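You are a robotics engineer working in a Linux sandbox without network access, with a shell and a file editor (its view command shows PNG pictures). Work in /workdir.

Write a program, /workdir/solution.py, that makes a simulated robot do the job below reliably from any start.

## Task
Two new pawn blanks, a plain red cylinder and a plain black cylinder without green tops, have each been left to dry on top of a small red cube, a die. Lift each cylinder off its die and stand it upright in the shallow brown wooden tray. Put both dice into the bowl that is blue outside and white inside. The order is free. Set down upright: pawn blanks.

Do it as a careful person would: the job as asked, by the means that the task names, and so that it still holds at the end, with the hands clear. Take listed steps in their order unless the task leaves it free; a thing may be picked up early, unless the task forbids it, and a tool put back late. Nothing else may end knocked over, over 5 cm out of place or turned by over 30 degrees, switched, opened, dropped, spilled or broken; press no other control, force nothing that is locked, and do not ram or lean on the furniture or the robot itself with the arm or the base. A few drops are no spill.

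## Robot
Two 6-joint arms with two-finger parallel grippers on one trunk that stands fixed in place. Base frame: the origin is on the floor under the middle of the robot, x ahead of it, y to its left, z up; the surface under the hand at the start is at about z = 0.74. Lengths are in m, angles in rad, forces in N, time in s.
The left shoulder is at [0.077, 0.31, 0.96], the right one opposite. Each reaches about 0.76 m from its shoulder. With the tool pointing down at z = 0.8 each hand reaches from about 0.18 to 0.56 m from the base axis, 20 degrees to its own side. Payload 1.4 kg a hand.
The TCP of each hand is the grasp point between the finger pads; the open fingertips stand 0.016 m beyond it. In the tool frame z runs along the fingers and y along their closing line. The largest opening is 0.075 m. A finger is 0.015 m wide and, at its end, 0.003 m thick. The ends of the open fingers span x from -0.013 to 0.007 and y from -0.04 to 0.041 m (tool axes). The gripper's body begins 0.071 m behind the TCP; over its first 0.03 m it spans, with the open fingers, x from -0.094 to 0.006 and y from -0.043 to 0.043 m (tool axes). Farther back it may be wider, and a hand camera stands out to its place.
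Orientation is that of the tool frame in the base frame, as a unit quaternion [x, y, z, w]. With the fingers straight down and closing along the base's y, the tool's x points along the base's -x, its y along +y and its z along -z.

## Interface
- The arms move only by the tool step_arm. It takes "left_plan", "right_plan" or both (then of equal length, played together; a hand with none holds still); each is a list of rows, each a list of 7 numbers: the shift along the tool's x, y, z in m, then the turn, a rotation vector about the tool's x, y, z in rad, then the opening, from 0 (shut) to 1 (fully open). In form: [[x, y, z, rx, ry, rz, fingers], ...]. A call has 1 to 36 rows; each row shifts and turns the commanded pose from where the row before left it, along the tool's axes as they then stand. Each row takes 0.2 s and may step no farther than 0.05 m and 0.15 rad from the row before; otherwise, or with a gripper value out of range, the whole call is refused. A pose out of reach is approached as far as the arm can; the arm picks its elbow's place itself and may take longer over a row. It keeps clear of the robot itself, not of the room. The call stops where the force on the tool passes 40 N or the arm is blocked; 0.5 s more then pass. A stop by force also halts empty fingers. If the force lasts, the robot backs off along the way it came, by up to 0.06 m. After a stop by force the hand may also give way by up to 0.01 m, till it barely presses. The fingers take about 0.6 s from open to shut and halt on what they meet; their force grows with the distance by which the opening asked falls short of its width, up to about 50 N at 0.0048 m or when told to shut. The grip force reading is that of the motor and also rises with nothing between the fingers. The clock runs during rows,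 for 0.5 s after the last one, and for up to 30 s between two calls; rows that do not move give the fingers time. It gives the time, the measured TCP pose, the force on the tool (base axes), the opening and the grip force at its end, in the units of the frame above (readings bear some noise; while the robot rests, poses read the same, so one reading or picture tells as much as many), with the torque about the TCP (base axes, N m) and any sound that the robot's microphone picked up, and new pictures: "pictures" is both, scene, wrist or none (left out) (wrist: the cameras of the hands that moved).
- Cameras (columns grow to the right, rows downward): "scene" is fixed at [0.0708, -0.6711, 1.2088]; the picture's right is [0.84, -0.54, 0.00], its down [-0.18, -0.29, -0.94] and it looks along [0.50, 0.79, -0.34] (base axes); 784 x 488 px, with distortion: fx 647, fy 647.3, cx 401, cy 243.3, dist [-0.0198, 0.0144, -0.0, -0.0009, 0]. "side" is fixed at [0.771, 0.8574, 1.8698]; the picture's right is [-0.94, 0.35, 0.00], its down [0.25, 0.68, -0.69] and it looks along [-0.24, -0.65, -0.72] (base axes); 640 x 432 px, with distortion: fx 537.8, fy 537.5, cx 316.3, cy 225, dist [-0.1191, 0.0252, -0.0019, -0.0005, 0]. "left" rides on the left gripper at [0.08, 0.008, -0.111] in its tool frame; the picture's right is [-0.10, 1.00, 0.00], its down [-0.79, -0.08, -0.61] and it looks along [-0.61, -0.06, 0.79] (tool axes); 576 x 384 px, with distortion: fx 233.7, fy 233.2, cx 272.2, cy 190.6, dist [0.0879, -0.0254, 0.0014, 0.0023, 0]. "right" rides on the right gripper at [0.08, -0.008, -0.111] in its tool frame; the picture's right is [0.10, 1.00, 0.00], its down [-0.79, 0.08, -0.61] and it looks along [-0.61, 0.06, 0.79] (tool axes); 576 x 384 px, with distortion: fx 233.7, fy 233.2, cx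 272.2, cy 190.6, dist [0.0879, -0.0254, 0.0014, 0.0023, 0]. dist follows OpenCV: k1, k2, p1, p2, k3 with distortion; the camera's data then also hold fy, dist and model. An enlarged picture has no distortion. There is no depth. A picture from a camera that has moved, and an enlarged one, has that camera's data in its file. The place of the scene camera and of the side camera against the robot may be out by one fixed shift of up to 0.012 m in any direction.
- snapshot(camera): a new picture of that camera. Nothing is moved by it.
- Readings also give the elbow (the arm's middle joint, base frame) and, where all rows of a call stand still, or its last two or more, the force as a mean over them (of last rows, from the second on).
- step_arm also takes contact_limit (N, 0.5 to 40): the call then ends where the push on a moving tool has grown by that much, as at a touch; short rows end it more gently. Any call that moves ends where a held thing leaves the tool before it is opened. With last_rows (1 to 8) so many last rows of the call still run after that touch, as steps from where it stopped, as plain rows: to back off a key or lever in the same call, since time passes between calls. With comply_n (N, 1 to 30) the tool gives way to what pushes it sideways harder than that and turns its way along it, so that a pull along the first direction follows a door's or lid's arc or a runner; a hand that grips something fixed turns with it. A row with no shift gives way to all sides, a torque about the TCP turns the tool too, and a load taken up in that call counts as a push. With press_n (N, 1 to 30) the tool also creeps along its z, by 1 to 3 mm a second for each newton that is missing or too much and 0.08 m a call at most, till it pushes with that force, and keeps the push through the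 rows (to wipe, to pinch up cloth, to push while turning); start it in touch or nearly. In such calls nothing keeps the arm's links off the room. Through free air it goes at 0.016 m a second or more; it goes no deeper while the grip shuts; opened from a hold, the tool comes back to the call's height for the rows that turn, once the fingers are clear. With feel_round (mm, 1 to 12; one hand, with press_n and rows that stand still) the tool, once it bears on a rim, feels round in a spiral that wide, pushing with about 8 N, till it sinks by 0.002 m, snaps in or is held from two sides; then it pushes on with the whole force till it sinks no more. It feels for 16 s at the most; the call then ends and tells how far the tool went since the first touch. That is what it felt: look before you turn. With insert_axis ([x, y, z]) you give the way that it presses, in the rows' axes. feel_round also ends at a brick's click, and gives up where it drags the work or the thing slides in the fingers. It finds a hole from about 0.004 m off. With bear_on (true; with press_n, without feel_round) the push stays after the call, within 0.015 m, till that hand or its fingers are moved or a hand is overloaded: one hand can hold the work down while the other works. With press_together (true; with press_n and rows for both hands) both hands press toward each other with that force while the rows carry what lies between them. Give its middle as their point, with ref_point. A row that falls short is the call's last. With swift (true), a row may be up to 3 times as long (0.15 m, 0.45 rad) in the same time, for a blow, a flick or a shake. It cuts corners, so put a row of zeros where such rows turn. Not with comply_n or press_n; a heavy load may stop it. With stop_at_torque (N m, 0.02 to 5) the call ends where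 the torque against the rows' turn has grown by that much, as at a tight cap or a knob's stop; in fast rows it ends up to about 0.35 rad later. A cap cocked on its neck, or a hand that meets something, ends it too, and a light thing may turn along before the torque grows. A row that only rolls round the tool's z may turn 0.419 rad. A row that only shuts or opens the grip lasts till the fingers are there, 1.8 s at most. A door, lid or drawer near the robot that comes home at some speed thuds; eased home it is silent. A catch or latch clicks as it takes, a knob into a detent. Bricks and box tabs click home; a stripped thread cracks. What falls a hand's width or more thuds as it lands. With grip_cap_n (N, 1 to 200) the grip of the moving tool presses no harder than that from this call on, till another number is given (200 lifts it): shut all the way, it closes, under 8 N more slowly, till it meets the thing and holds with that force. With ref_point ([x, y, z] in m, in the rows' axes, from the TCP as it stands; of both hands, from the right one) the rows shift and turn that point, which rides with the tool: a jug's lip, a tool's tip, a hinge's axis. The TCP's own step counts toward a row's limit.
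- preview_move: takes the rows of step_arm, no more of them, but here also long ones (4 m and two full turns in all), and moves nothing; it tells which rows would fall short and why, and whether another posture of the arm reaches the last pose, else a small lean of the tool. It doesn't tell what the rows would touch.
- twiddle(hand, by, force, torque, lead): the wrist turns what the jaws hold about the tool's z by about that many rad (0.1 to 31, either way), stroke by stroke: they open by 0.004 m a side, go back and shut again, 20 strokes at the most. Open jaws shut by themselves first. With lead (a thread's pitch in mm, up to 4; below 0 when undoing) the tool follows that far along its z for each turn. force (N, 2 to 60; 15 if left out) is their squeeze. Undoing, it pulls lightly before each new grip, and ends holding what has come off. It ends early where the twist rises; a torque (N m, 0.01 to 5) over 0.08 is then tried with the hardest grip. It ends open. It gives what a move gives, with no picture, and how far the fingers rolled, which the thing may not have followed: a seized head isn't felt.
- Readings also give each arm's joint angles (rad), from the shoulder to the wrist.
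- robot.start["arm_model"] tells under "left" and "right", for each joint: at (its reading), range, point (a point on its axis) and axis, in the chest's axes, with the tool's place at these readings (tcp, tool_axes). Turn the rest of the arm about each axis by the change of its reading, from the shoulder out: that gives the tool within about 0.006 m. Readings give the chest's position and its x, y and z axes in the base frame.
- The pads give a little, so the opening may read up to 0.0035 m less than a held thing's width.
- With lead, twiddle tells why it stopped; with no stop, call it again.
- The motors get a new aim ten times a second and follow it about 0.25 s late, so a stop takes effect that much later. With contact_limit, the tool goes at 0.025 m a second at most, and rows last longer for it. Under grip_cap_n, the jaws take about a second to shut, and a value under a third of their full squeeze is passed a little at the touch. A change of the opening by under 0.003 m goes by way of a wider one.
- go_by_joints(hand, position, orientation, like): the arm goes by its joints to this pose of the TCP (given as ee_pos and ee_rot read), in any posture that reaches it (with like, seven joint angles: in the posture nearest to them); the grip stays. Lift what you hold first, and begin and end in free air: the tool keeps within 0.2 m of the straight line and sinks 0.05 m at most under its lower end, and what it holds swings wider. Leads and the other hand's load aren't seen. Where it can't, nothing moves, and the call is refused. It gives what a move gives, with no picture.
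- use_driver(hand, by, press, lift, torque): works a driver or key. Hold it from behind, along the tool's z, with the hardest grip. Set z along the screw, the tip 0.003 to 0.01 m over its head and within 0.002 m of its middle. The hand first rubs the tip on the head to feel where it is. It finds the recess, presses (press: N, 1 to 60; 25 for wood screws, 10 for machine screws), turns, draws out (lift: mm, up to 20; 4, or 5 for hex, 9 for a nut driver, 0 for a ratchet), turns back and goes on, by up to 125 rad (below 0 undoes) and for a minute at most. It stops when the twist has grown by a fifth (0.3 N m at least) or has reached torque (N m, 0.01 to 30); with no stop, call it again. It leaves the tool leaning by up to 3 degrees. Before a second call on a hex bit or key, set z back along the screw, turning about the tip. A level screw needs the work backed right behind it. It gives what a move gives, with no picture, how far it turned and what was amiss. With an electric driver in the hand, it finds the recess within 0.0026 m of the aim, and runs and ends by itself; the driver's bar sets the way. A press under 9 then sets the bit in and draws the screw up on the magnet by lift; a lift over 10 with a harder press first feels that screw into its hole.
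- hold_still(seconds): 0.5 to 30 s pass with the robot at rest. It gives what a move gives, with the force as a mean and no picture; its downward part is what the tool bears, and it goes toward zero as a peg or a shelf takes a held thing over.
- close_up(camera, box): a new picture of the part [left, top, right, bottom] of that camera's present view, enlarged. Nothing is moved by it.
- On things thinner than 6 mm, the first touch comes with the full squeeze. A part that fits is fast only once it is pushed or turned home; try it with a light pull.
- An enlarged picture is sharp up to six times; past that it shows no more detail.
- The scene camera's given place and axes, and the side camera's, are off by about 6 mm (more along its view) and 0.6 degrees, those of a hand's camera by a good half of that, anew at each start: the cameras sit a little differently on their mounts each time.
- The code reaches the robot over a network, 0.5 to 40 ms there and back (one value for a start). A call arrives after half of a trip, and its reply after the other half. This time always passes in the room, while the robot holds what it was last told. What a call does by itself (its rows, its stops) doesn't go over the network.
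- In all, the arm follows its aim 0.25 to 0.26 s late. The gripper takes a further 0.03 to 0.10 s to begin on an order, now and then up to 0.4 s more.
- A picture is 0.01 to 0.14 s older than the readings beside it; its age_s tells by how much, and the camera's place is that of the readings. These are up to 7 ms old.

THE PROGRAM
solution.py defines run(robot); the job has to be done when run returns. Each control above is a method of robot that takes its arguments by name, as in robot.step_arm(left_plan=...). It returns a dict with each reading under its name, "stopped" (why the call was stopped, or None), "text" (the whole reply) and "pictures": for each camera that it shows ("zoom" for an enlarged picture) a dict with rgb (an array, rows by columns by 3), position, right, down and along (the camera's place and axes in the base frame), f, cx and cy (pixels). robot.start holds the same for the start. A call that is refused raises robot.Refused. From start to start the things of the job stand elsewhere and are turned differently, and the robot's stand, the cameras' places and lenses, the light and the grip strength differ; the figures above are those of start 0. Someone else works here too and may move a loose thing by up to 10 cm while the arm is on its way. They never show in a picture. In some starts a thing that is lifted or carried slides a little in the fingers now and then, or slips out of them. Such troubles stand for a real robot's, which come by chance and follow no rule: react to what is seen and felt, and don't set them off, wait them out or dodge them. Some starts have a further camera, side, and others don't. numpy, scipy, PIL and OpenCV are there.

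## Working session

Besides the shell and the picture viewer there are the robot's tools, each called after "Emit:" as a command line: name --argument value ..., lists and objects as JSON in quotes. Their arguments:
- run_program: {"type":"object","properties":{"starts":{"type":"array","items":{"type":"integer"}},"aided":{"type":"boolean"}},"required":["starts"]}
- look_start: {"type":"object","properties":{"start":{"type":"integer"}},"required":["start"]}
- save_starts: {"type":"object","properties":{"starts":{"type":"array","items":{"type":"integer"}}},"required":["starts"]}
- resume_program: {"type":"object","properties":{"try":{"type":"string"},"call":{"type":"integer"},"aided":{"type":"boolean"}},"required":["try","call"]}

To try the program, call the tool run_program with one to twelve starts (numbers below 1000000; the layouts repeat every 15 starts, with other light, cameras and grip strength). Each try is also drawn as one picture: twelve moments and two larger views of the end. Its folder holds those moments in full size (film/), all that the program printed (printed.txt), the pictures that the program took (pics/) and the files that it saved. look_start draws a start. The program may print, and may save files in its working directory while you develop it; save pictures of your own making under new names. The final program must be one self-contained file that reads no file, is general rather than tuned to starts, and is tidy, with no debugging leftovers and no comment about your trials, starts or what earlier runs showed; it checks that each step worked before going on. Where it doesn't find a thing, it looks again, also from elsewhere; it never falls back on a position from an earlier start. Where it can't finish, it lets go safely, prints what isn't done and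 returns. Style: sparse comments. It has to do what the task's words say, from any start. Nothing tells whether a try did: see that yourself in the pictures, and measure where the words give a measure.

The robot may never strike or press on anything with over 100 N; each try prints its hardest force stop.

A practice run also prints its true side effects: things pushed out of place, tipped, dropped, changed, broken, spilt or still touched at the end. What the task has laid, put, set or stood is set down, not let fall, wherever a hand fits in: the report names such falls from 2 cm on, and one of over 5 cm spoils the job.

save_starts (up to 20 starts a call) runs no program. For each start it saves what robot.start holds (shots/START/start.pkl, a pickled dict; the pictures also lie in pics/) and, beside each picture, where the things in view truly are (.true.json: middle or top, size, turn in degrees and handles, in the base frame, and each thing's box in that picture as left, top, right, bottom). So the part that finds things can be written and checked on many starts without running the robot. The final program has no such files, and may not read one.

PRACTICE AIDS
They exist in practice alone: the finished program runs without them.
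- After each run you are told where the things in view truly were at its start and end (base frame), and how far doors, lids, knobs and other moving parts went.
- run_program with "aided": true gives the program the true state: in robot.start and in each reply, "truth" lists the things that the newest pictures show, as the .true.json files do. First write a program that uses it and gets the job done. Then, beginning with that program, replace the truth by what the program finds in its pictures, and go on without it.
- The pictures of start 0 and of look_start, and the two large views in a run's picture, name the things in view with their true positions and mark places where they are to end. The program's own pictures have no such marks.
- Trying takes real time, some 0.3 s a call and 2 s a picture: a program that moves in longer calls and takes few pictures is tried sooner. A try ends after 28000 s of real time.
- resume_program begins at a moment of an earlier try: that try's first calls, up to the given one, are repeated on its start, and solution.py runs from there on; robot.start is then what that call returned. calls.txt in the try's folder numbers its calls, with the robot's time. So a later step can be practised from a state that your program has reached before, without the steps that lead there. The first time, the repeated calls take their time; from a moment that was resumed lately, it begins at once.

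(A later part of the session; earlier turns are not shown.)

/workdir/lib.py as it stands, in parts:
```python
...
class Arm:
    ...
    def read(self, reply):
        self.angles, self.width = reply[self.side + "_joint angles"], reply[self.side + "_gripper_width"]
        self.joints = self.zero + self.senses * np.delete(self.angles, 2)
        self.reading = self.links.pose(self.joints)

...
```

```bash
cd /workdir && cat parts/g_job.py; cat parts/x_fault.py; cat mk.sh; cat an.py
```

```text
class Job:
    def __init__(self, robot):
        self.robot, self.world = robot, World()
        self.arms = [Arm(robot, side) for side in ("left", "right")]
        self.parked = set()
        self.grip = self.lost = None
        self.checked = False

    @property
    def arm(self):
        """The arm that is over the table."""
        return self.arms[0]

    def look(self, camera=None):
        arm = None if camera else self.arm
        name = camera or arm.side
        picture = self.robot.snapshot(camera=name)["pictures"][name]
        if arm:
            arm.read_picture(picture)
        view = View(name, picture, arm)
        if arm and self.grip:
            self.check_grip(view)
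        return self.without_load(view)

    def closer(self, whole, points, margin):
        """An enlarged view of these points."""
        pixels = whole.pixels(points)
        low, high = pixels.min(axis=0), pixels.max(axis=0)
        part = np.clip(((high - low + 2 * margin * whole.scale(points.mean(axis=0))) / whole.size).max(), 1 / 6, 1)
        half = part * whole.size / 2
        middle = np.clip((low + high) / 2, half, whole.size - half)
        box = [int(round(edge)) for edge in (*(middle - half), *(middle + half))]
        picture = self.robot.close_up(camera=whole.name, box=box)["pictures"]["zoom"]
        return self.without_load(View(whole.name, picture, whole.arm, whole))

    def without_load(self, view):
        if view.arm and self.grip:
            middle = self.grip.middle
            view.hand |= view.silhouette(view.from_tool(middle + 1.35 * (self.grip.points - middle)))
        return view

    def check_grip(self, whole):
        """Make sure that the piece is still held, and see whether a pawn blank has slid between the fingers."""
        grip = self.grip
        if not grip.holding():
            raise Setback(f"the {grip.piece} has slipped out")
        if not grip.piece.pawn:
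            return
        view = self.closer(whole, whole.from_tool(grip.points), 0.016)
        view.hand = view.hidden()
        own = view.masks["reddish" if grip.piece.colour == "red" else "black"]

        def place(points, x):
            return view.from_tool(points @ (about(1, x[3]) @ grip.axes).T + grip.middle + x[:3])

        def filled(x):
            return share(own, view.silhouette(place(grip.shape, x)) & ~view.hand)

        mean, down = np.r_[np.zeros(4), view.error], -UP @ self.arm.pose[1]
        for slide in (0.003, 0.008):
            prior = np.diag(np.r_[slide / 3, 0.001, slide / 3, 30 * slide, [1e-5] * 6] ** 2)
            prior[:3, :3] += (1.3 * slide) ** 2 * np.outer(down, down)
            reach = slide * view.scale(view.from_tool(grip.middle))
            x, _, met = fit(view, [(grip.shape, grip.piece.colour)], place, mean, mean, prior, reach, 0.00015)
            fitted = met > 0.5 + 25 * slide and filled(x) > filled(mean) - 0.08
            if fitted and (np.linalg.norm(x[:3]) > 0.0025 or abs(x[3]) > 9 * DEG):
                grip.middle, grip.axes = grip.middle + x[:3], about(1, x[3]) @ grip.axes
            if fitted or filled(mean) > 0.65:
                return

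    def calibrate(self):
        """Find the hand camera's place; the open fingers have to stand against a light background for it."""
        arm = self.arm
        for spot in [None, (0.3, 0.2), (0.32, 0.05), (0.28, 0.33), (0.36, 0.12)]:
            if arm.calibrated:
                return
            if spot:
                self.park(self.arms[1])
                self.travel(np.array([spot[0], arm.sign * spot[1], 0.92]), tool_axes(0, -5 * DEG), FULL_OPENING)
            whole = self.look()
            tips = whole.from_tool([FINGERTIP + [0, side * FULL_OPENING / 2, 0] for side in (-1, 1)])
            self.closer(whole, tips, 0.02).calibrate()

    def use(self, arm):
        """Clear the other arm away from the table."""
        if arm is not self.arm:
            self.arms.reverse()
        self.park(self.arms[1])

    def park(self, arm):
        if arm not in self.parked:
            path = route(arm, np.array([0.3, 0.46 * arm.sign, 1.0]), tool_axes(0.3 * arm.sign, 0.05), TRAVEL_HEIGHT + 0.03)
            arm.move(*path, pace=0.045)
            self.parked.add(arm)

    def travel(self, position, axes, opening):
        """Go up, across and, if the goal is lower, down."""
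        arm = self.arm
        self.parked.discard(arm)
        path = route(arm, position, axes, TRAVEL_HEIGHT)
        if arm.pose[0][2] < TRAVEL_HEIGHT - 0.02:
            arm.move(path[0], pace=0.02)
        arm.move(*path[1:], arm.within_reach(position, axes), pace=0.035, opening=None if self.grip else opening)

    def carry(self, position, axes):
        """Take the held piece there, as low as the things in between allow."""
        points = np.vstack([HAND[self.grip.opening], self.grip.points])
        for height in np.arange(TABLE + 0.05, TRAVEL_HEIGHT + 0.03, 0.008):
            path = route(self.arm, position, axes, height)
            swept = np.vstack([at + points @ frame.T for at, frame in path])
            if min(room(self.world.things, swept), swept[:, 2].min() - TABLE) > 0.018:
                break
        self.arm.move(*path, pace=0.031)

    def examine(self, whole, thing):
        """Look closely at what lies there; returns the view and the sightings, the nearest first."""
        view = self.closer(whole, thing.points(), 0.018)
        found = sorted(self.world.find_pieces(view, thing), key=lambda piece: piece.gap(thing.foot))
        return view, [piece for piece in found if piece.quality > 0.5]

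    def scan(self, view):
        """Update the world from a view; whatever is new or changed gets a closer look. Returns the things seen."""
        world, here = self.world, view.camera()[0]
        world.survey(view)
        tray_first = world.tray and world.bowl and world.bowl.gap(here) < world.tray.gap(here)
        seen = []
        for kind in ("tray", "bowl") if tray_first else ("bowl", "tray"):
            if container := world.find_container(view, kind):
                seen.append(container)
                if kind == "bowl" and world.bowl_floor_shown(view) > 0.5:
                    any_red = (view.masks["red"] & world.bowl_mouth(view)).any()
                    seen += world.count_dice(self.closer(view, container.placed(BOWL_FLOOR), 0.015) if any_red else view)
        for thing in world.find_pieces(view):
            known = world.same_as(thing)
            placed = [piece for piece in world.pieces if piece.pawn and world.in_place(piece) and piece.colour == thing.colour]
            if known and known not in seen:
                seen.append(world.note(thing, seen))
            elif placed and placed[0].gap(thing.foot) < 0.025:
                seen += placed
            elif view.inside(view.pixels(thing.points()), 0.012 * view.scale(thing.foot)).all():
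                seen += [world.note(sighting, seen) for sighting in self.examine(view, thing)[1][:1]]
        return seen

    def identify(self, whole, piece, seen):
        """Bring a piece up to date from a close look; it is forgotten if it shows neither there nor in the scan."""
        view, found = self.examine(whole, piece)
        found = [thing for thing in found if (thing.pawn, thing.colour) == (piece.pawn, piece.colour)]
        if found:
            view.learn(*found[0].sighting)
            self.world.note(found[0])
        elif piece not in seen:
            self.forget(piece, "is not where it was")

    def overlook(self, point, wide=False):
        """Look at the table around a point, with the other hand if that is much nearer."""
        point = np.r_[point[:2], TABLE]
        near, other = (np.linalg.norm(point - arm.links.base) for arm in self.arms)
        self.use(self.arms[1] if other < near - 0.09 and not self.grip else self.arm)
        bearing = self.arm.links.bearing(point)
        stance = (bearing / 2, 0.5, 43 * DEG) if wide else (bearing, 0.32, 22 * DEG)
        self.travel(*vantage(self.arm, point, *stance), FULL_OPENING)
        return self.look()

    def search(self):
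        """Look from one place after another until everything is found."""
        world = self.world
        spots = [(self.lost, False), ((0.54, 0.03), True), ("tray", False), ("bowl", False), ((0.54, -0.17), True),
                 ((0.42, -0.17), False), ((0.4, 0.02), False), ((0.56, 0.2), True), ((0.42, 0.2), False),
                 ((0.68, 0.05), True), ((0.45, 0.35), True), ((0.45, -0.33), True)]
        self.lost = None
        for spot, wide in spots:
            if isinstance(spot, str):
                spot = getattr(world, spot) and getattr(world, spot).foot
            if spot is not None and world.missing():
                self.scan(self.overlook(spot, wide))
        for camera in ("scene", "side"):
            if world.missing() and camera in self.robot.start["pictures"] and not self.grip:
                self.park(self.arm)
                self.scan(self.look(camera))

    def confirm(self, point):
        """Look down on a spot and check the pieces that were left there."""
        world, view = self.world, self.overlook(point)
        seen = self.scan(view)
        for container in (world.tray, world.bowl):
            if container.holds(point) and container not in seen:
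                self.forget(container, "is not where it was")
        for piece in list(world.pieces):
            if piece.gap(point) < 0.06 and not world.bowl.holds(piece.foot):
                self.identify(view, piece, seen)

    def forget(self, thing, reason):
        """Drop a thing and its contents from the world, so that they are searched for."""
        world = self.world
        world.pieces = [piece for piece in world.pieces if piece is not thing and (thing.small or not thing.holds(piece.foot))]
        if not thing.small:
            setattr(world, thing.kind, None)
        self.lost = thing.foot
        raise Setback(f"the {thing} {reason}")

    def refine(self, piece):
        """Measure the piece against the hand; returns whether it is still there."""
        view = self.closer(self.look(), piece.points(), 0.014)
        sighting = self.world.judge(view, Thing(piece.kind, piece.pose, piece.colour, piece.base))
        if sighting.quality < 0.7:
            found = [thing for thing in self.world.find_pieces(view, piece) if self.world.same_as(thing) is piece]
            sighting = max([sighting, *found], key=lambda thing: thing.quality)
        if sighting.quality < 0.45:
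            return False
        view.learn(*sighting.sighting)
        piece.pose = sighting.pose
        return True

    def approach(self, piece):
        """Check the scene from above the piece; returns heading, tilt and opening of a grasp, or None to think again."""
        world = self.world
        _, plan = plan_grasp(world, self.arms, piece)
        if plan is None:
            self.forget(piece, "cannot be taken where it is")
        arm, heading, _, opening = plan
        kind, foot = piece.kind, piece.foot
        self.use(arm)
        self.travel(*vantage(arm, foot + 0.015 * UP, heading, 0.22, 38 * DEG), opening)
        whole = self.look()
        self.identify(whole, piece, self.scan(whole))
        if piece.kind != kind or piece.gap(foot) > 0.035 or piece not in world.pieces:
            return None
        _, plan = plan_grasp(world, [arm], piece)
        return plan and plan[1:]

    def fetch(self, piece):
        plan = self.approach(piece)
        if plan is None:
            return
        world, arm = self.world, self.arm
        heading, tilt, opening = plan
        position, axes = grasp_pose(piece, heading, tilt)
        self.travel(position + 0.04 * UP, axes, opening)
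        for heights in ((0.022, 0.006), (0.001,)):
            if not self.refine(piece) or np.linalg.norm(grasp_pose(piece, heading, tilt)[0] - position) > 0.02:
                self.forget(piece, "is not where it was")
            position, axes = grasp_pose(piece, heading, tilt)
            arm.move(*[(position + height * UP, axes) for height in heights], pace=0.01)
        arm.settle(position, axes)

        grip = Grip(arm, piece, *arm.pose)
        arm.fingers(*[grip.width + gap for gap in (0.014, 0.007, 0.002)], 0)
        if not grip.holding():
            arm.fingers(opening)
            self.forget(piece, "is not between the fingers")
        self.grip, world.held = grip, piece
        world.pieces.remove(piece)
        if piece.kind == "stacked":
            world.pieces.append(Thing("die", piece.pose))
            piece.kind = "standing"
        arm.move((arm.pose[0] + 0.006 * UP, axes), (arm.pose[0] + 0.03 * UP, axes), pace=0.01)

    def hover(self, ground, place):
        """Carry the piece over its place and look; backs away for a wider view if the tray or bowl does not show."""
        position, axes = self.grip.resting(*place)
        back, height = {"bowl": (0.02, 0.105), "tray": (0.03, 0.07), "table": (0.0, 0.06)}[ground]
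        for away in (0, 0.04, 0.1):
            self.carry(np.r_[position[:2], TABLE + height + away] - (back + away / 2) * level(place[1]), axes)
            seen = self.scan(self.look())
            if ground == "table" or getattr(self.world, ground) in seen:
                return
        self.forget(getattr(self.world, ground), "is not where it was")

    def deliver(self):
        world, grip = self.world, self.grip
        self.look()
        _, ground, kind, place = plan_delivery(world, grip)
        doubted = False
        for _ in range(5):
            if place is None:
                break
            before, container = ground, getattr(world, ground, None)
            self.hover(ground, place)
            _, ground, kind, place = plan_delivery(world, grip)
            if ground != before or container and getattr(world, ground).gap(container.foot) > 0.03:
                doubted = False
            elif final := self.close_in(ground, place, doubted):
                self.lower(final)
                self.confirm(self.release(kind).foot)
                return
            else:
                doubted = True
                _, ground, kind, place = plan_delivery(world, grip)
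        raise Setback(f"found no way to set the {grip.piece} down")

    def close_in(self, ground, place, confirmed):
        """Take a last look from just above the place; returns it as it now is, or None if it needs new thought."""
        world, grip = self.world, self.grip
        (spot, heading, tilt), upright, container = place, grip.upright, getattr(world, ground, None)
        position, axes = grip.resting(*place)
        self.carry(position + 0.026 * UP, axes)
        self.arm.move(self.arm.within_reach(position + 0.026 * UP, axes), pace=0.014)
        view = self.look()
        if container:
            now = world.find_container(view, ground) or confirmed and container
            if not now or now.gap(container.foot) > 0.015:
                return None
            spot = spot + now.foot - container.foot
        slid = grip.piece.pawn and abs(wrap(grip.upright - upright, np.pi)) > 6 * DEG
        return None if slid else (spot, heading, tilt)

    def lower(self, place):
        """Bring the held piece down until it rests; deep in a far bowl it may have to stay a little above."""
        grip, arm = self.grip, self.arm
        position, axes = grip.resting(*place)
        if place[0][2] > self.world.floor(place[0]) + 0.003:
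            arm.move(*[arm.within_reach(position + height * UP, axes) for height in (0.012, 0)], pace=0.01)
            return
        # Over the bare table there is nothing to judge the hand's height by.
        doubt = 0.008 * (place[0][2] == TABLE)
        arm.move(*[arm.within_reach(position + (height + doubt) * UP, axes) for height in (0.018, 0.008)], pace=0.01)
        for _ in range(2):
            arm.touch_down(1.6 + 100 * doubt)
            if arm.pose[0][2] < position[2] + 0.009:
                break
        if not grip.holding() or arm.pose[0][2] > position[2] + (0.012 + 1.5 * doubt if grip.piece.pawn else 0.022):
            raise Setback(f"the {grip.piece} did not come down on its place")

    def release(self, kind):
        """Let go and lift the hand; returns the piece as it is left."""
        world, grip, arm = self.world, self.grip, self.arm
        position, axes = arm.pose
        middle = position + axes @ grip.middle
        piece = Thing(kind, [*middle[:2], attitude(axes)[0] + np.pi / 2 * grip.by_ends], grip.piece.colour, world.floor(middle))
        world.pieces.append(piece)
        self.grip = world.held = None
        arm.fingers(grip.width + 0.004, grip.width + 0.009, grip.opening)
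        arm.move(arm.within_reach(position + 0.04 * UP, axes), pace=0.012)
        return piece

    def recover(self):
        """After a setback, find out whether the piece is still held."""
        if self.grip:
            self.arm.fingers(0)
            if not self.grip.holding():
                self.lost, opening = self.arm.pose[0], self.grip.opening
                self.grip = self.world.held = None
                self.arm.fingers(opening)

    def open_items(self):
        world = self.world
        pieces = [piece for piece in world.pieces if not world.in_place(piece)]
        return sorted(pieces, key=lambda piece: (not piece.pawn, piece.kind == "stacked", piece.gap(self.arm.links.base)))

    def step(self):
        """Do the next thing; returns False once there is nothing left that can be done."""
        world = self.world
        if world.missing() and not (self.grip and world.tray and world.bowl):
            self.search()
        if not (world.tray and world.bowl):
            return False
        if self.grip:
            self.deliver()
        elif self.open_items():
            self.checked = False
            self.fetch(self.open_items()[0])
        elif not self.checked:
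            self.confirm(world.tray.foot)
            self.checked = True
        else:
            return False
        return True

    def work(self):
        for _ in self.arms:
            self.arms.reverse()
            self.calibrate()
        setbacks, shaken = 0, False
        for _ in range(50):
            try:
                if shaken:
                    shaken = False
                    self.recover()
                if setbacks > 10 or not self.step():
                    return
            except Setback as setback:
                print(f"Trying again: {setback}.")
                self.arm.failures.append(self.arm.pose)
                setbacks, shaken = setbacks + 1, True

    def withdraw(self):
        """Leave anything that is still held on the table, and get the hand clear."""
        if self.grip:
            _, _, kind, place = plan_delivery(self.world, self.grip, aside=True)
            with suppress(Setback):
                if place:
                    position, axes = self.grip.resting(*place)
                    self.carry(position + 0.02 * UP, axes)
                    self.arm.move((position + 0.015 * UP, axes), pace=0.014)
                self.arm.touch_down(2 if place else 7)
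            self.release(kind or self.grip.piece.kind)
        self.park(self.arm)

    def report(self):
        world = self.world
        undone = [f"a {piece} is not in its place" for piece in (*self.open_items(), world.held) if piece]
        undone += [f"no {name} was found" for name in world.missing()]
        print("Not done: " + "; ".join(dict.fromkeys(undone)) + "." if undone else "Both pawn blanks stand in the tray and both dice lie in the bowl.")


def run(robot):
    job = Job(robot)
    for stage in (job.work, job.withdraw):
        try:
            stage()
        except (Setback, robot.Refused) as trouble:
            print(f"Stopped: {trouble}.")
    job.report()


# ---- fault injection: let go of the piece at a chosen point ----
FAULTS = {}
def fault_for(robot):
    t = robot.start["truth"]; t = t["things"] if isinstance(t, dict) else t
    return t
def spill(J, tag):
    a = J.arm; log("FAULT", tag, a.pose[0] * 1e3)
    a.robot.step_arm(**{a.side + "_plan": [[0] * 6 + [0.45]] * 3})
    a.read(a.robot.step_arm(**{a.side + "_plan": [[0] * 6 + [0.0]] * 1}))
    raise Setback("injected drop")
@hook(Job, "carry")
def _(old, J, position, axes):
    key = str(J.grip.piece); n = STATE[key] = STATE.get(key, 0) + 1
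    for f in PLAN:
        if f[0] == key and f[1] == n:
            part = f[2]; a = J.arm
            if part > 0:
                h, t = np.array(attitude(a.pose[1])) * (1 - part) + part * np.array(attitude(axes))
                old(J, a.pose[0] * (1 - part) + part * position, tool_axes(h, t))
            spill(J, f)
    old(J, position, axes)
cd /workdir; cat parts/a_head.py parts/b_arm.py parts/c_view.py parts/d_fit.py parts/e_world.py > lib.py
[ -f parts/f_plan.py ] && cat parts/f_plan.py >> lib.py
[ -f parts/g_job.py ] && cat parts/g_job.py >> lib.py
true
import sys,re,glob,numpy as np
def vec(s): return np.array([float(x) for x in re.findall(r'-?\d+\.?\d*',s)])
for d in sorted(sum((glob.glob(f'runs/{a}*') for a in sys.argv[1:]),[])):
    try: L=open(d+'/dev.txt').read().split('\n')
    except OSError: continue
    out=[];touch=[];refq=[];met=[];fill=[];offs=[];grasp=[];wid=[];cnt=[];drop=[];rch=[]
    for l in L:
        if re.search('SETBACK|STOPPED|SOUND|OUT OF REACH|REFUSED',l): out.append(l[:170])
        if 'mount' in l and 'False' in l: out.append(l)
        if m:=re.search(r'in hand \d+ fill (\S+) met (\S+)/(\d) w (\S+) middle \[.*?\] change (\[.*?\]) upright (\S+) change (\S+)',l):
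            met.append(float(m[2]));fill.append(float(m[1]));wid.append(float(m[4]))
            if np.abs(vec(m[5])).max()>0.1 or m[3]!='1': out.append(l[:170])
        if m:=re.search(r'touch rel. expected (\[.*?\])',l): touch.append(vec(m[1]))
        if m:=re.search(r'refine \d+ (\w+) \S+ q(\S+)/(\d+) change (\[.*?\])',l):
            refq.append(float(m[2]));rch.append(np.linalg.norm(vec(m[4])))
        if m:=re.search(r'move .* off (\[.*?\])',l):
            offs.append(np.linalg.norm(vec(m[1])))
            if offs[-1]>9: out.append(l[:170])
        if m:=re.search(r"GRASP (\S+?)\(.*?\)q\S+ (\S+) \('(\w)\w+', (-?\d+), (\d+)",l): grasp.append(f'{m[1][:3]}:{m[3]}{m[4]}/{m[5]}')
        if m:=re.search(r'count \d+ (\d) (\S+)',l): cnt.append(m[2])
        if m:=re.search(r'DELIVER (\S+) (\w+) \w+ \(array\((\[.*?\])',l):
            if m[2]=='table' or float(m[1])>7: out.append(l[:120])
    print(d[5:],L[-2].strip(),'| refq min %.2f chg max %.1f,%.1f| met min %.2f fill min %.2f| touch z'%(min(refq),max(rch[::2]),max(rch[1::2]),min(met),min(fill)),[round(t[2]) for t in touch],'xy',[round(np.hypot(*t[:2])) for t in touch],'cnt',' '.join(cnt),'|',' '.join(grasp[1::2]))
    for l in out: print('     ',l)
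```

```bash
cd /workdir && cat parts/x_dev.py; cat dl.sh; cat t2.py; cat rv.py; cat ed.py
```

```text
# ---- development hooks ----
import pickle, time, copy
np.set_printoptions(precision=1, suppress=True, linewidth=200, floatmode="fixed")
OUTSIDE = False
LOGF = open("dev.txt", "w")
VIEWS, SHOTS, STATE = [], [], dict(t=0.0, n=0, truth={})
def log(*a):
    print(f"{STATE['n']:3d} {STATE['t']:5.1f}", *a, file=LOGF); LOGF.flush()
def show(t):
    return "-" if not t else f"{t.kind}{'-' + t.colour[0] if t.pawn else ''}({t.pose[0]*1e3:.0f},{t.pose[1]*1e3:.0f},{t.pose[2]/DEG:.0f})q{t.quality:.2f}"
class Spy:
    def __init__(s, robot):
        s.r, s.start, s.Refused = robot, robot.start, robot.Refused
    def __getattr__(s, name):
        def call(**k):
            try: o = getattr(s.r, name)(**k)
            except s.Refused as e: log("REFUSED", name, e); raise
            STATE["n"] += 1; STATE["t"] = o.get("t", STATE["t"]) or STATE["t"]
            if o.get("truth"): STATE["truth"] = o["truth"]
            if "out of reach" in o.get("text", ""): log("OUT OF REACH", [l for l in o["text"].split("\n") if "out of reach" in l])
            if o.get("stopped"): log("STOPPED", o["stopped"], o["text"][:300].replace("\n", " "))
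            if name == "step_arm":
                STATE["last"] = o
                if "ound" in o["text"] or "hud" in o["text"]: log("SOUND", [l for l in o["text"].split("\n") if "ound" in l or "hud" in l])
            return o
        return call
_vinit = View.__init__
def vinit(s, name, picture, arm=None, whole=None):
    _vinit(s, name, picture, arm, whole); s.n = STATE["n"]; s.raw = picture["rgb"]
    J = STATE.get("job")
    VIEWS.append(dict(n=s.n, name=name, cam={k: v for k, v in picture.items() if k != "rgb"}, whole=whole and whole.n, truth=STATE["truth"],
                      arm=arm and {k: copy.deepcopy(getattr(arm, k)) for k in ("reading", "width", "mount", "error", "covariance", "side")},
                      world=J and [dict(vars(t)) for t in J.world.things],
                      grip=J and J.grip and dict(middle=J.grip.middle, axes=J.grip.axes, kind=J.grip.piece.kind, colour=J.grip.piece.colour)))
View.__init__ = vinit
def overlay(view, items, tag):
    im = view.raw.copy()
    for pts, err in items:
        _, px, _ = outline(view, pts, pts, err, 70)
        for u in px:
            if view.inside(u): cv2.circle(im, (int(u[0] + .5), int(u[1] + .5)), 1, (0, 255, 0), -1)
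    im = cv2.resize(im, (384, 256), interpolation=cv2.INTER_AREA)
    cv2.putText(im, f"{view.n} {tag}", (4, 14), 0, .5, (0, 255, 255), 1); SHOTS.append(im)
def items(things): return [(t.placed(p), t.sighting[0]) for t in things if t and t.sighting for p, _ in t.parts()]
def hook(cls, name):
    def deco(f):
        old = getattr(cls, name)
        setattr(cls, name, lambda s, *a, **k: f(old, s, *a, **k))
    return deco
def err(a): return f"d{a.error[:3]*1e3} w{a.error[3:]/DEG}"
@hook(Job, "__init__")
def _(old, s, robot): old(s, robot); STATE["job"] = s
@hook(View, "calibrate")
def _(old, s): old(s); log("mount", s.arm.side, s.arm.calibrated, s.arm.mount * 1e3)
@hook(Job, "scan")
def _(old, s, view, *a):
    r = old(s, view, *a); log("scan", view.n, view.name, *map(show, r), err(view)); overlay(view, items(r), "scan"); return r
@hook(Job, "examine")
def _(old, s, whole, thing):
    v, f = old(s, whole, thing); log(" examine", v.n, show(thing), "->", *map(show, f)); overlay(v, items(f), "examine"); return v, f
@hook(Job, "closer")
def _(old, s, *a):
    STATE["zoom"] = old(s, *a); return STATE["zoom"]
@hook(World, "judge")
def _(old, s, view, thing):
    r = old(s, view, thing); STATE.setdefault("judged", []).append(r); return r
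@hook(Job, "refine")
def _(old, s, piece):
    rel = piece.foot - s.arm.pose[0]; STATE["judged"] = []
    r = old(s, piece); v = STATE["zoom"]
    log(" refine", v.n, r, show(piece), f"q{STATE['judged'][0].quality:.2f}/{len(STATE['judged'])}", "change", (piece.foot - s.arm.pose[0] - rel) * 1e3, err(s.arm))
    overlay(v, [(piece.placed(p), v.error) for p, _ in piece.parts()], "refine"); return r
@hook(Job, "check_grip")
def _(old, s, whole):
    g = s.grip; m, u = g.middle, g.upright; STATE["fits"] = []
    old(s, whole)
    if not g.piece.pawn: return
    v = STATE["zoom"]; r = max(STATE["fits"])
    own = v.masks["reddish" if g.piece.colour == "red" else "black"]; here = v.from_tool(g.middle)
    true = [np.array(t["centre"]) for t in (STATE["truth"]["things"] if isinstance(STATE["truth"], dict) and STATE["truth"] else STATE["truth"]) if t["name"] == ("pawn blank" if g.piece.pawn else "dice") and "centre" in t]
    if true: log("  TRUE-EST", (min(true, key=lambda c: np.linalg.norm(c - here)) - here) * 1e3, err(s.arm))
    log(" in hand", v.n, f"fill {share(own, v.silhouette(v.from_tool(g.points)) & ~v.hand):.2f} met {r:.2f}/{len(STATE['fits'])} w {s.arm.width*1e3:.1f} middle", g.middle * 1e3, "change", (g.middle - m) * 1e3, f"upright {g.upright/DEG:.1f} change {(g.upright-u)/DEG:.1f}")
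    overlay(v, [(v.from_tool(g.points), v.error)], "hand"); return r
@hook(Arm, "move")
def _(old, s, *poses, **k):
    try: old(s, *poses, **k)
    finally: log("    move", s.side[0], len(poses), "to", poses[-1][0] * 1e3, np.array(attitude(poses[-1][1])) / DEG, "off", (s.pose[0] - poses[-1][0]) * 1e3, "F", np.array(STATE["last"][s.side + "_wrist_force"]))
@hook(Arm, "fingers")
def _(old, s, *o):
    p = s.pose[0]; old(s, *o); log("    fingers", o[-1], f"w {s.width*1e3:.1f}", "moved", (s.pose[0] - p) * 1e3)
@hook(Arm, "anchor")
def _(old, s):
    p, t = s.reading[0], STATE["t"]; old(s); log("    anchor moved", (s.reading[0] - p) * 1e3, f"{STATE['t']-t:.1f}s")
@hook(Arm, "touch_down")
def _(old, s, *a):
    p = s.pose[0]; old(s, *a); log("    press moved", (s.pose[0] - p) * 1e3, "F", np.array(STATE["last"][s.side + "_wrist_force"]))
@hook(Job, "lower")
def _(old, J, place):
    position = J.grip.resting(*place)[0]; s = J.arm
    old(J, place); log(" touch", "rel. expected", (s.pose[0] - position) * 1e3, err(s))
    for cam in ("scene", "side") if OUTSIDE else ():
        if cam in s.robot.start["pictures"]:
            v = View.__new__(View); _vinit(v, cam, s.robot.start["pictures"][cam]); c = v.pixels(s.pose[0] + [-0.03, 0, 0.04])[0]
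            h = np.array([1.5, 1]) * 0.09 * v.scale(s.pose[0]); c = np.clip(c, h, v.size - h)
            im = s.robot.close_up(camera=cam, box=[int(x) for x in (*(c - h), *(c + h))])["pictures"]["zoom"]["rgb"]
            VIEWS.append(dict(n=STATE["n"])); cv2.imwrite(f"out{STATE['n']}.png", im[..., ::-1])
@hook(Setback, "__init__")
def _(old, s, *a): old(s, *a); log("SETBACK", *a)
_fit = fit
def fit(*a):
    r = _fit(*a); STATE.setdefault("fits", []).append(r[2]); return r
@hook(World, "count_dice")
def _(old, s, view):
    r = old(s, view); red = cv2.morphologyEx(view.masks["reddish"].astype(np.uint8), cv2.MORPH_CLOSE, disc(0.002 * view.scale(s.bowl.foot))) > 0
    red &= ~grown(~s.bowl_mouth(view), 0.003 * view.scale(s.bowl.foot))
    one = np.mean([view.silhouette(Thing("die", [*(r[0] if r else s.bowl).pose[:2], y * DEG], base=TABLE + .008).points()).sum() for y in (0, 30, 60)])
    log(" count", view.n, len(r), f"{red.sum() / one:.2f}")
    if r: overlay(view, [(r[0].points(), view.error)], f"count {len(r)}")
    return r
_pg, _pd, _run = plan_grasp, plan_delivery, run
def plan_grasp(world, arms, piece):
    t = time.time(); STATE["quiet"] = True; c, p = _pg(world, arms, piece); STATE["quiet"] = False
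    log("GRASP", show(piece), f"{c:.1f}", p and (p[0].side, round(p[1] / DEG), round(p[2] / DEG), p[3]), f"{time.time()-t:.1f}s"); return c, p
def plan_delivery(world, grip, **k):
    t = time.time(); r = _pd(world, grip, **k)
    if not STATE.get("quiet"): log("DELIVER", f"{r[0]:.1f}", r[1], r[2], r[3] and (r[3][0] * 1e3, round(r[3][1] / DEG), round(r[3][2] / DEG)), f"{time.time()-t:.1f}s")
    return r
def run(robot):
    try: _run(Spy(robot))
    finally:
        log("END"); pickle.dump(VIEWS, open("views.pkl", "wb"))
        while len(SHOTS) % 20: SHOTS.append(SHOTS[0] * 0)
        for k in range(0, len(SHOTS), 20):
            cv2.imwrite(f"dev{k//20}.png", np.vstack([np.hstack(SHOTS[i:i + 5]) for i in range(k, k + 20, 5)])[..., ::-1])
grep -v "    move\|    fingers" runs/$1/dev.txt | cut -c1-${2:-210}
import sys
from rv import *
ims=[]
for a in sys.argv[1:]:
    r,n=a.split(':');r=glob.glob(f'runs/*{r}')[-1];im=cv2.resize(view(r,int(n)).raw,(432,288));cv2.putText(im,a,(4,20),0,.7,(0,255,255),2);ims.append(im)
grid(ims,4)
import pickle,glob,numpy as np,cv2,sys
from lib import *
from types import SimpleNamespace as NS
from PIL import Image
_c={}
def entries(run):
    if run not in _c:_c[run]={e['n']:e for e in pickle.load(open(f'{run}/views.pkl','rb'))}
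    return _c[run]
def view(run,n):
    e=entries(run)[n];pic=dict(e['cam']);f=[sorted((x for x in glob.glob(f'{run}/pics/*.png') if '/000_' not in x),key=lambda x:int(x.split('/')[-1].split('_')[0]))[list(entries(run)).index(n)]]
    pic['rgb']=np.array(Image.open(f[0]).convert('RGB'))
    v=View(e['name'],pic,e['arm'] and NS(**e['arm']),e['whole'] and view(run,e['whole']));v.raw=pic['rgb'];v.e=e
    return v
def world(v):
    W=World()
    for d in v.e['world']:
        t=Thing(d['kind'],d['pose']);vars(t).update(d)
        if t.small:W.pieces.append(t)
        else:setattr(W,t.kind,t)
    return W
def draw(v,things,im=None):
    im=v.raw.copy() if im is None else im
    for t in things:
        for p,_ in t.parts():
            _,px,_=outline(v,p,t.placed(p),t.sighting[0],100)
            for u in px:
                if v.inside(u): im[int(u[1]+.5),int(u[0]+.5)]=(0,255,0)
    return im
def show(t):
    return "-" if not t else f"{t.kind}{'-' + t.colour[0] if t.pawn else ''}({t.pose[0]*1e3:.0f},{t.pose[1]*1e3:.0f},{t.pose[2]/DEG:.0f})q{t.quality:.2f}"
def grid(ims,n=3,f='v/a.png'):
    ims=list(ims)
    while len(ims)%n:ims.append(ims[0]*0)
    Image.fromarray(np.vstack([np.hstack(ims[i:i+n]) for i in range(0,len(ims),n)])).save(f)
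if __name__=='__main__':
    ims=[]
    for a in sys.argv[2:]:
        im=cv2.resize(view(sys.argv[1],int(a)).raw,(576,384));cv2.putText(im,a,(4,20),0,.7,(0,255,255),2);ims.append(im)
    grid(ims)
def sub(f,a,b,n=1):
    f='/workdir/parts/'+f
    s=open(f).read(); assert s.count(a)>=1,(f,a); assert n==0 or s.count(a)==n,(f,a,s.count(a)); open(f,'w').write(s.replace(a,b))
def between(f,a,b,new):
    f='/workdir/parts/'+f
    s=open(f).read(); i=s.index(a); j=s.index(b,i) if b else len(s); open(f,'w').write(s[:i]+new+s[j:])
```

```bash
cd /workdir && sh mk.sh && (cat lib.py parts/x_dev.py parts/x_fault.py; echo 'PLAN = [("red pawn blank", 1, 0.5), ("die", 1, 0.5)]') > solution.py && python3 -c "import ast;ast.parse(open('solution.py').read())" && ls runs | tail -5
```

```text
016_start79
016_start80
016_start81
017_start66
018_start66
```

Emit:
run_program --starts '[66,61,62,64]' --aided true

```text
start 66: the program ran to its end; ended at 260 s after 244 calls; force stops 0; side effects: none; picture: runs/019_start66/film.png
truly, at the start (base frame, m): pawn blank middle [0.48, 0.1, 0.771], turned -90.0 degrees; piece tray top [0.731, 0.132, 0.745], turned 91.0 degrees; pawn blank middle [0.48, -0.05, 0.771], turned -90.0 degrees; dice middle [0.48, 0.1, 0.748], turned -90.0 degrees; bowl middle [0.649, -0.081, 0.774], turned -173.0 degrees; dice middle [0.48, -0.05, 0.748], turned -90.0 degrees; kitchen scale tare button middle [0.609, -0.36, 0.759], slid to -0.0 (shut 0.0, open 0.002)
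truly, at the end (base frame, m): pawn blank middle [0.738, 0.148, 0.76], turned 153.0 degrees; piece tray top [0.732, 0.132, 0.745], turned 91.0 degrees; pawn blank middle [0.726, 0.103, 0.76], turned -52.0 degrees; dice middle [0.639, -0.084, 0.756], turned -159.0 degrees; bowl middle [0.649, -0.081, 0.774], turned -173.0 degrees; dice middle [0.665, -0.074, 0.756], turned -69.0 degrees; work light switch middle [0.592, -0.49, 0.769], turned to 10.0 degrees (shut -10.0, open 10.0); adapter plug middle [0.67, -0.49, 0.788], turned 90.0 degrees
truly, parts that move: kitchen scale tare button slides from 0 (shut) to 2 (open) mm: -0 at the start, -0 to -0 on the way, -0 at the end; work light switch turns from -10 (shut) to 10 (open) degrees: 10 at the start, 10 to 10 on the way, 10 at the end; clock start key slides from 0 (shut) to 2 (open) mm: -0 at the start, -0 to -0 on the way, -0 at the end; clock minutes key slides from 0 (shut) to 2 (open) mm: -0 at the start, -0 to -0 on the way, -0 at the end; clock clear key slides from 0 (shut) to 2 (open) mm: -0 at the start, -0 to -0 on the way, -0 at the end; clock rocker turns from -6 (shut) to 6 (open) degrees: 6 at the start, 6 to 6 on the way, 6 at the end; clock battery lid turns from 0 (shut) to 110 (open) degrees: -0 at the start, -0 to -0 on the way, -0 at the end; top desk pedestal drawer slides from 0 (shut) to 455 (open) mm: 0 at the start, 0 to 0 on the way, 0 at the end
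Trying again: injected drop.
Trying again: injected drop.
Both pawn blanks stand in the tray and both dice lie in the bowl.

start 61: the program ran to its end; ended at 211 s after 219 calls; force stops 0; side effects: none; picture: runs/019_start61/film.png
truly, at the start (base frame, m): pawn blank middle [0.38, 0.1, 0.771], turned -90.0 degrees; piece tray top [0.518, 0.158, 0.745], turned 137.0 degrees; pawn blank middle [0.38, -0.05, 0.771], turned -90.0 degrees; dice middle [0.38, 0.1, 0.748], turned -90.0 degrees; bowl middle [0.51, -0.065, 0.774], turned -8.0 degrees; dice middle [0.38, -0.05, 0.748], turned -90.0 degrees; piece tray middle [0.518, 0.158, 0.751], turned 137.0 degrees; kitchen scale tare button middle [0.509, -0.36, 0.759], slid to -0.0 (shut 0.0, open 0.002)
truly, at the end (base frame, m): pawn blank middle [0.543, 0.136, 0.76], turned -144.0 degrees; piece tray top [0.518, 0.158, 0.745], turned 137.0 degrees; pawn blank middle [0.498, 0.18, 0.76], turned -73.0 degrees; dice middle [0.491, -0.076, 0.756], turned -62.0 degrees; bowl middle [0.51, -0.065, 0.774], turned -8.0 degrees; dice middle [0.515, -0.062, 0.756], turned -62.0 degrees; work light switch middle [0.492, -0.49, 0.769], turned to 10.0 degrees (shut -10.0, open 10.0); kitchen scale tare button middle [0.509, -0.36, 0.759], slid to -0.0 (shut 0.0, open 0.002); adapter plug middle [0.57, -0.49, 0.788], turned 90.0 degrees; chess rook middle [0.605, 0.548, 0.795], turned -91.0 degrees; chess pawn middle [0.604, 0.579, 0.793], turned -98.0 degrees; chess knight middle [0.632, 0.547, 0.798], turned -60.0 degrees; chess pawn middle [0.628, 0.578, 0.793], turned -140.0 degrees; kitchen scale middle [0.595, -0.305, 0.749], turned -90.0 degrees; chess bishop middle [0.657, 0.55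, 0.798], turned -4.0 degrees; chess pawn middle [0.657, 0.579, 0.793], turned -35.0 degrees
truly, parts that move: kitchen scale tare button slides from 0 (shut) to 2 (open) mm: -0 at the start, -0 to -0 on the way, -0 at the end; work light switch turns from -10 (shut) to 10 (open) degrees: 10 at the start, 10 to 10 on the way, 10 at the end; clock start key slides from 0 (shut) to 2 (open) mm: -0 at the start, -0 to -0 on the way, -0 at the end; clock minutes key slides from 0 (shut) to 2 (open) mm: -0 at the start, -0 to -0 on the way, -0 at the end; clock clear key slides from 0 (shut) to 2 (open) mm: -0 at the start, -0 to -0 on the way, -0 at the end; clock rocker turns from -6 (shut) to 6 (open) degrees: 6 at the start, 6 to 6 on the way, 6 at the end; clock battery lid turns from 0 (shut) to 110 (open) degrees: -0 at the start, -0 to -0 on the way, -0 at the end
Trying again: injected drop.
Trying again: injected drop.
Both pawn blanks stand in the tray and both dice lie in the bowl.

start 62: the program ran to its end; ended at 182 s after 191 calls; force stops 0; side effects: none; picture: runs/019_start62/film.png
truly, at the start (base frame, m): pawn blank middle [0.38, 0.1, 0.771], turned -90.0 degrees; piece tray top [0.518, 0.123, 0.745], turned 95.0 degrees; pawn blank middle [0.38, -0.05, 0.771], turned -90.0 degrees; dice middle [0.38, 0.1, 0.748], turned -90.0 degrees; bowl middle [0.606, -0.121, 0.774], turned -174.0 degrees; dice middle [0.38, -0.05, 0.748], turned -90.0 degrees; piece tray middle [0.518, 0.123, 0.751], turned 95.0 degrees; kitchen scale tare button middle [0.509, -0.36, 0.759], slid to -0.0 (shut 0.0, open 0.002); kitchen scale middle [0.595, -0.305, 0.749], turned -90.0 degrees
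truly, at the end (base frame, m): pawn blank middle [0.516, 0.154, 0.76], turned -123.0 degrees; piece tray top [0.518, 0.123, 0.745], turned 95.0 degrees; pawn blank middle [0.525, 0.11, 0.76], turned -86.0 degrees; dice middle [0.582, -0.129, 0.756], turned -155.0 degrees; bowl middle [0.606, -0.121, 0.774], turned -174.0 degrees; dice middle [0.607, -0.121, 0.756], turned -71.0 degrees; work light switch middle [0.492, -0.49, 0.769], turned to 10.0 degrees (shut -10.0, open 10.0); kitchen scale tare button middle [0.509, -0.36, 0.759], slid to -0.0 (shut 0.0, open 0.002); adapter plug middle [0.57, -0.49, 0.788], turned 90.0 degrees; chess rook middle [0.605, 0.548, 0.795], turned -91.0 degrees; chess pawn middle [0.604, 0.579, 0.793], turned -98.0 degrees; chess knight middle [0.632, 0.547, 0.798], turned -60.0 degrees; chess pawn middle [0.628, 0.578, 0.793], turned -140.0 degrees; kitchen scale middle [0.595, -0.305, 0.749], turned -90.0 degrees; chess bishop middle [0.657, 0.55, 0.798], turned -4.0 degrees; chess king middle [0.685, 0.549, 0.803], turned -48.0 degrees
truly, parts that move: kitchen scale tare button slides from 0 (shut) to 2 (open) mm: -0 at the start, -0 to -0 on the way, -0 at the end; work light switch turns from -10 (shut) to 10 (open) degrees: 10 at the start, 10 to 10 on the way, 10 at the end; clock start key slides from 0 (shut) to 2 (open) mm: -0 at the start, -0 to -0 on the way, -0 at the end; clock minutes key slides from 0 (shut) to 2 (open) mm: -0 at the start, -0 to -0 on the way, -0 at the end; clock clear key slides from 0 (shut) to 2 (open) mm: -0 at the start, -0 to -0 on the way, -0 at the end; clock rocker turns from -6 (shut) to 6 (open) degrees: 6 at the start, 6 to 6 on the way, 6 at the end; clock battery lid turns from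 0 (shut) to 110 (open) degrees: -0 at the start, -0 to -0 on the way, -0 at the end
Trying again: injected drop.
Trying again: injected drop.
Both pawn blanks stand in the tray and both dice lie in the bowl.

start 64: the program ran to its end; ended at 222 s after 226 calls; force stops 0; side effects: none; picture: runs/019_start64/film.png
truly, at the start (base frame, m): pawn blank middle [0.48, 0.05, 0.771], turned -90.0 degrees; piece tray top [0.59, 0.086, 0.745], turned -125.0 degrees; pawn blank middle [0.48, -0.1, 0.771], turned -90.0 degrees; dice middle [0.48, 0.05, 0.748], turned -90.0 degrees; bowl middle [0.646, -0.115, 0.774], turned 168.0 degrees; dice middle [0.48, -0.1, 0.748], turned -90.0 degrees; piece tray middle [0.59, 0.086, 0.751], turned -125.0 degrees
truly, at the end (base frame, m): pawn blank middle [0.613, 0.111, 0.76], turned -43.0 degrees; piece tray top [0.59, 0.086, 0.745], turned -125.0 degrees; pawn blank middle [0.576, 0.066, 0.76], turned -66.0 degrees; dice middle [0.638, -0.118, 0.756], turned -72.0 degrees; bowl middle [0.646, -0.115, 0.774], turned 168.0 degrees; dice middle [0.662, -0.11, 0.756], turned -72.0 degrees; work light switch middle [0.592, -0.54, 0.769], turned to 10.0 degrees (shut -10.0, open 10.0); kitchen scale tare button middle [0.609, -0.41, 0.759], slid to -0.0 (shut 0.0, open 0.002); adapter plug middle [0.67, -0.54, 0.788], turned 90.0 degrees
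truly, parts that move: work light switch turns from -10 (shut) to 10 (open) degrees: 10 at the start, 10 to 10 on the way, 10 at the end; kitchen scale tare button slides from 0 (shut) to 2 (open) mm: -0 at the start, -0 to -0 on the way, -0 at the end; clock start key slides from 0 (shut) to 2 (open) mm: -0 at the start, -0 to -0 on the way, -0 at the end; clock minutes key slides from 0 (shut) to 2 (open) mm: -0 at the start, -0 to -0 on the way, -0 at the end; clock clear key slides from 0 (shut) to 2 (open) mm: -0 at the start, -0 to -0 on the way, -0 at the end; clock rocker turns from -6 (shut) to 6 (open) degrees: 6 at the start, 6 to 6 on the way, 6 at the end; clock battery lid turns from 0 (shut) to 110 (open) degrees: -0 at the start, -0 to -0 on the way, -0 at the end
Trying again: injected drop.
Trying again: injected drop.
Both pawn blanks stand in the tray and both dice lie in the bowl.
```

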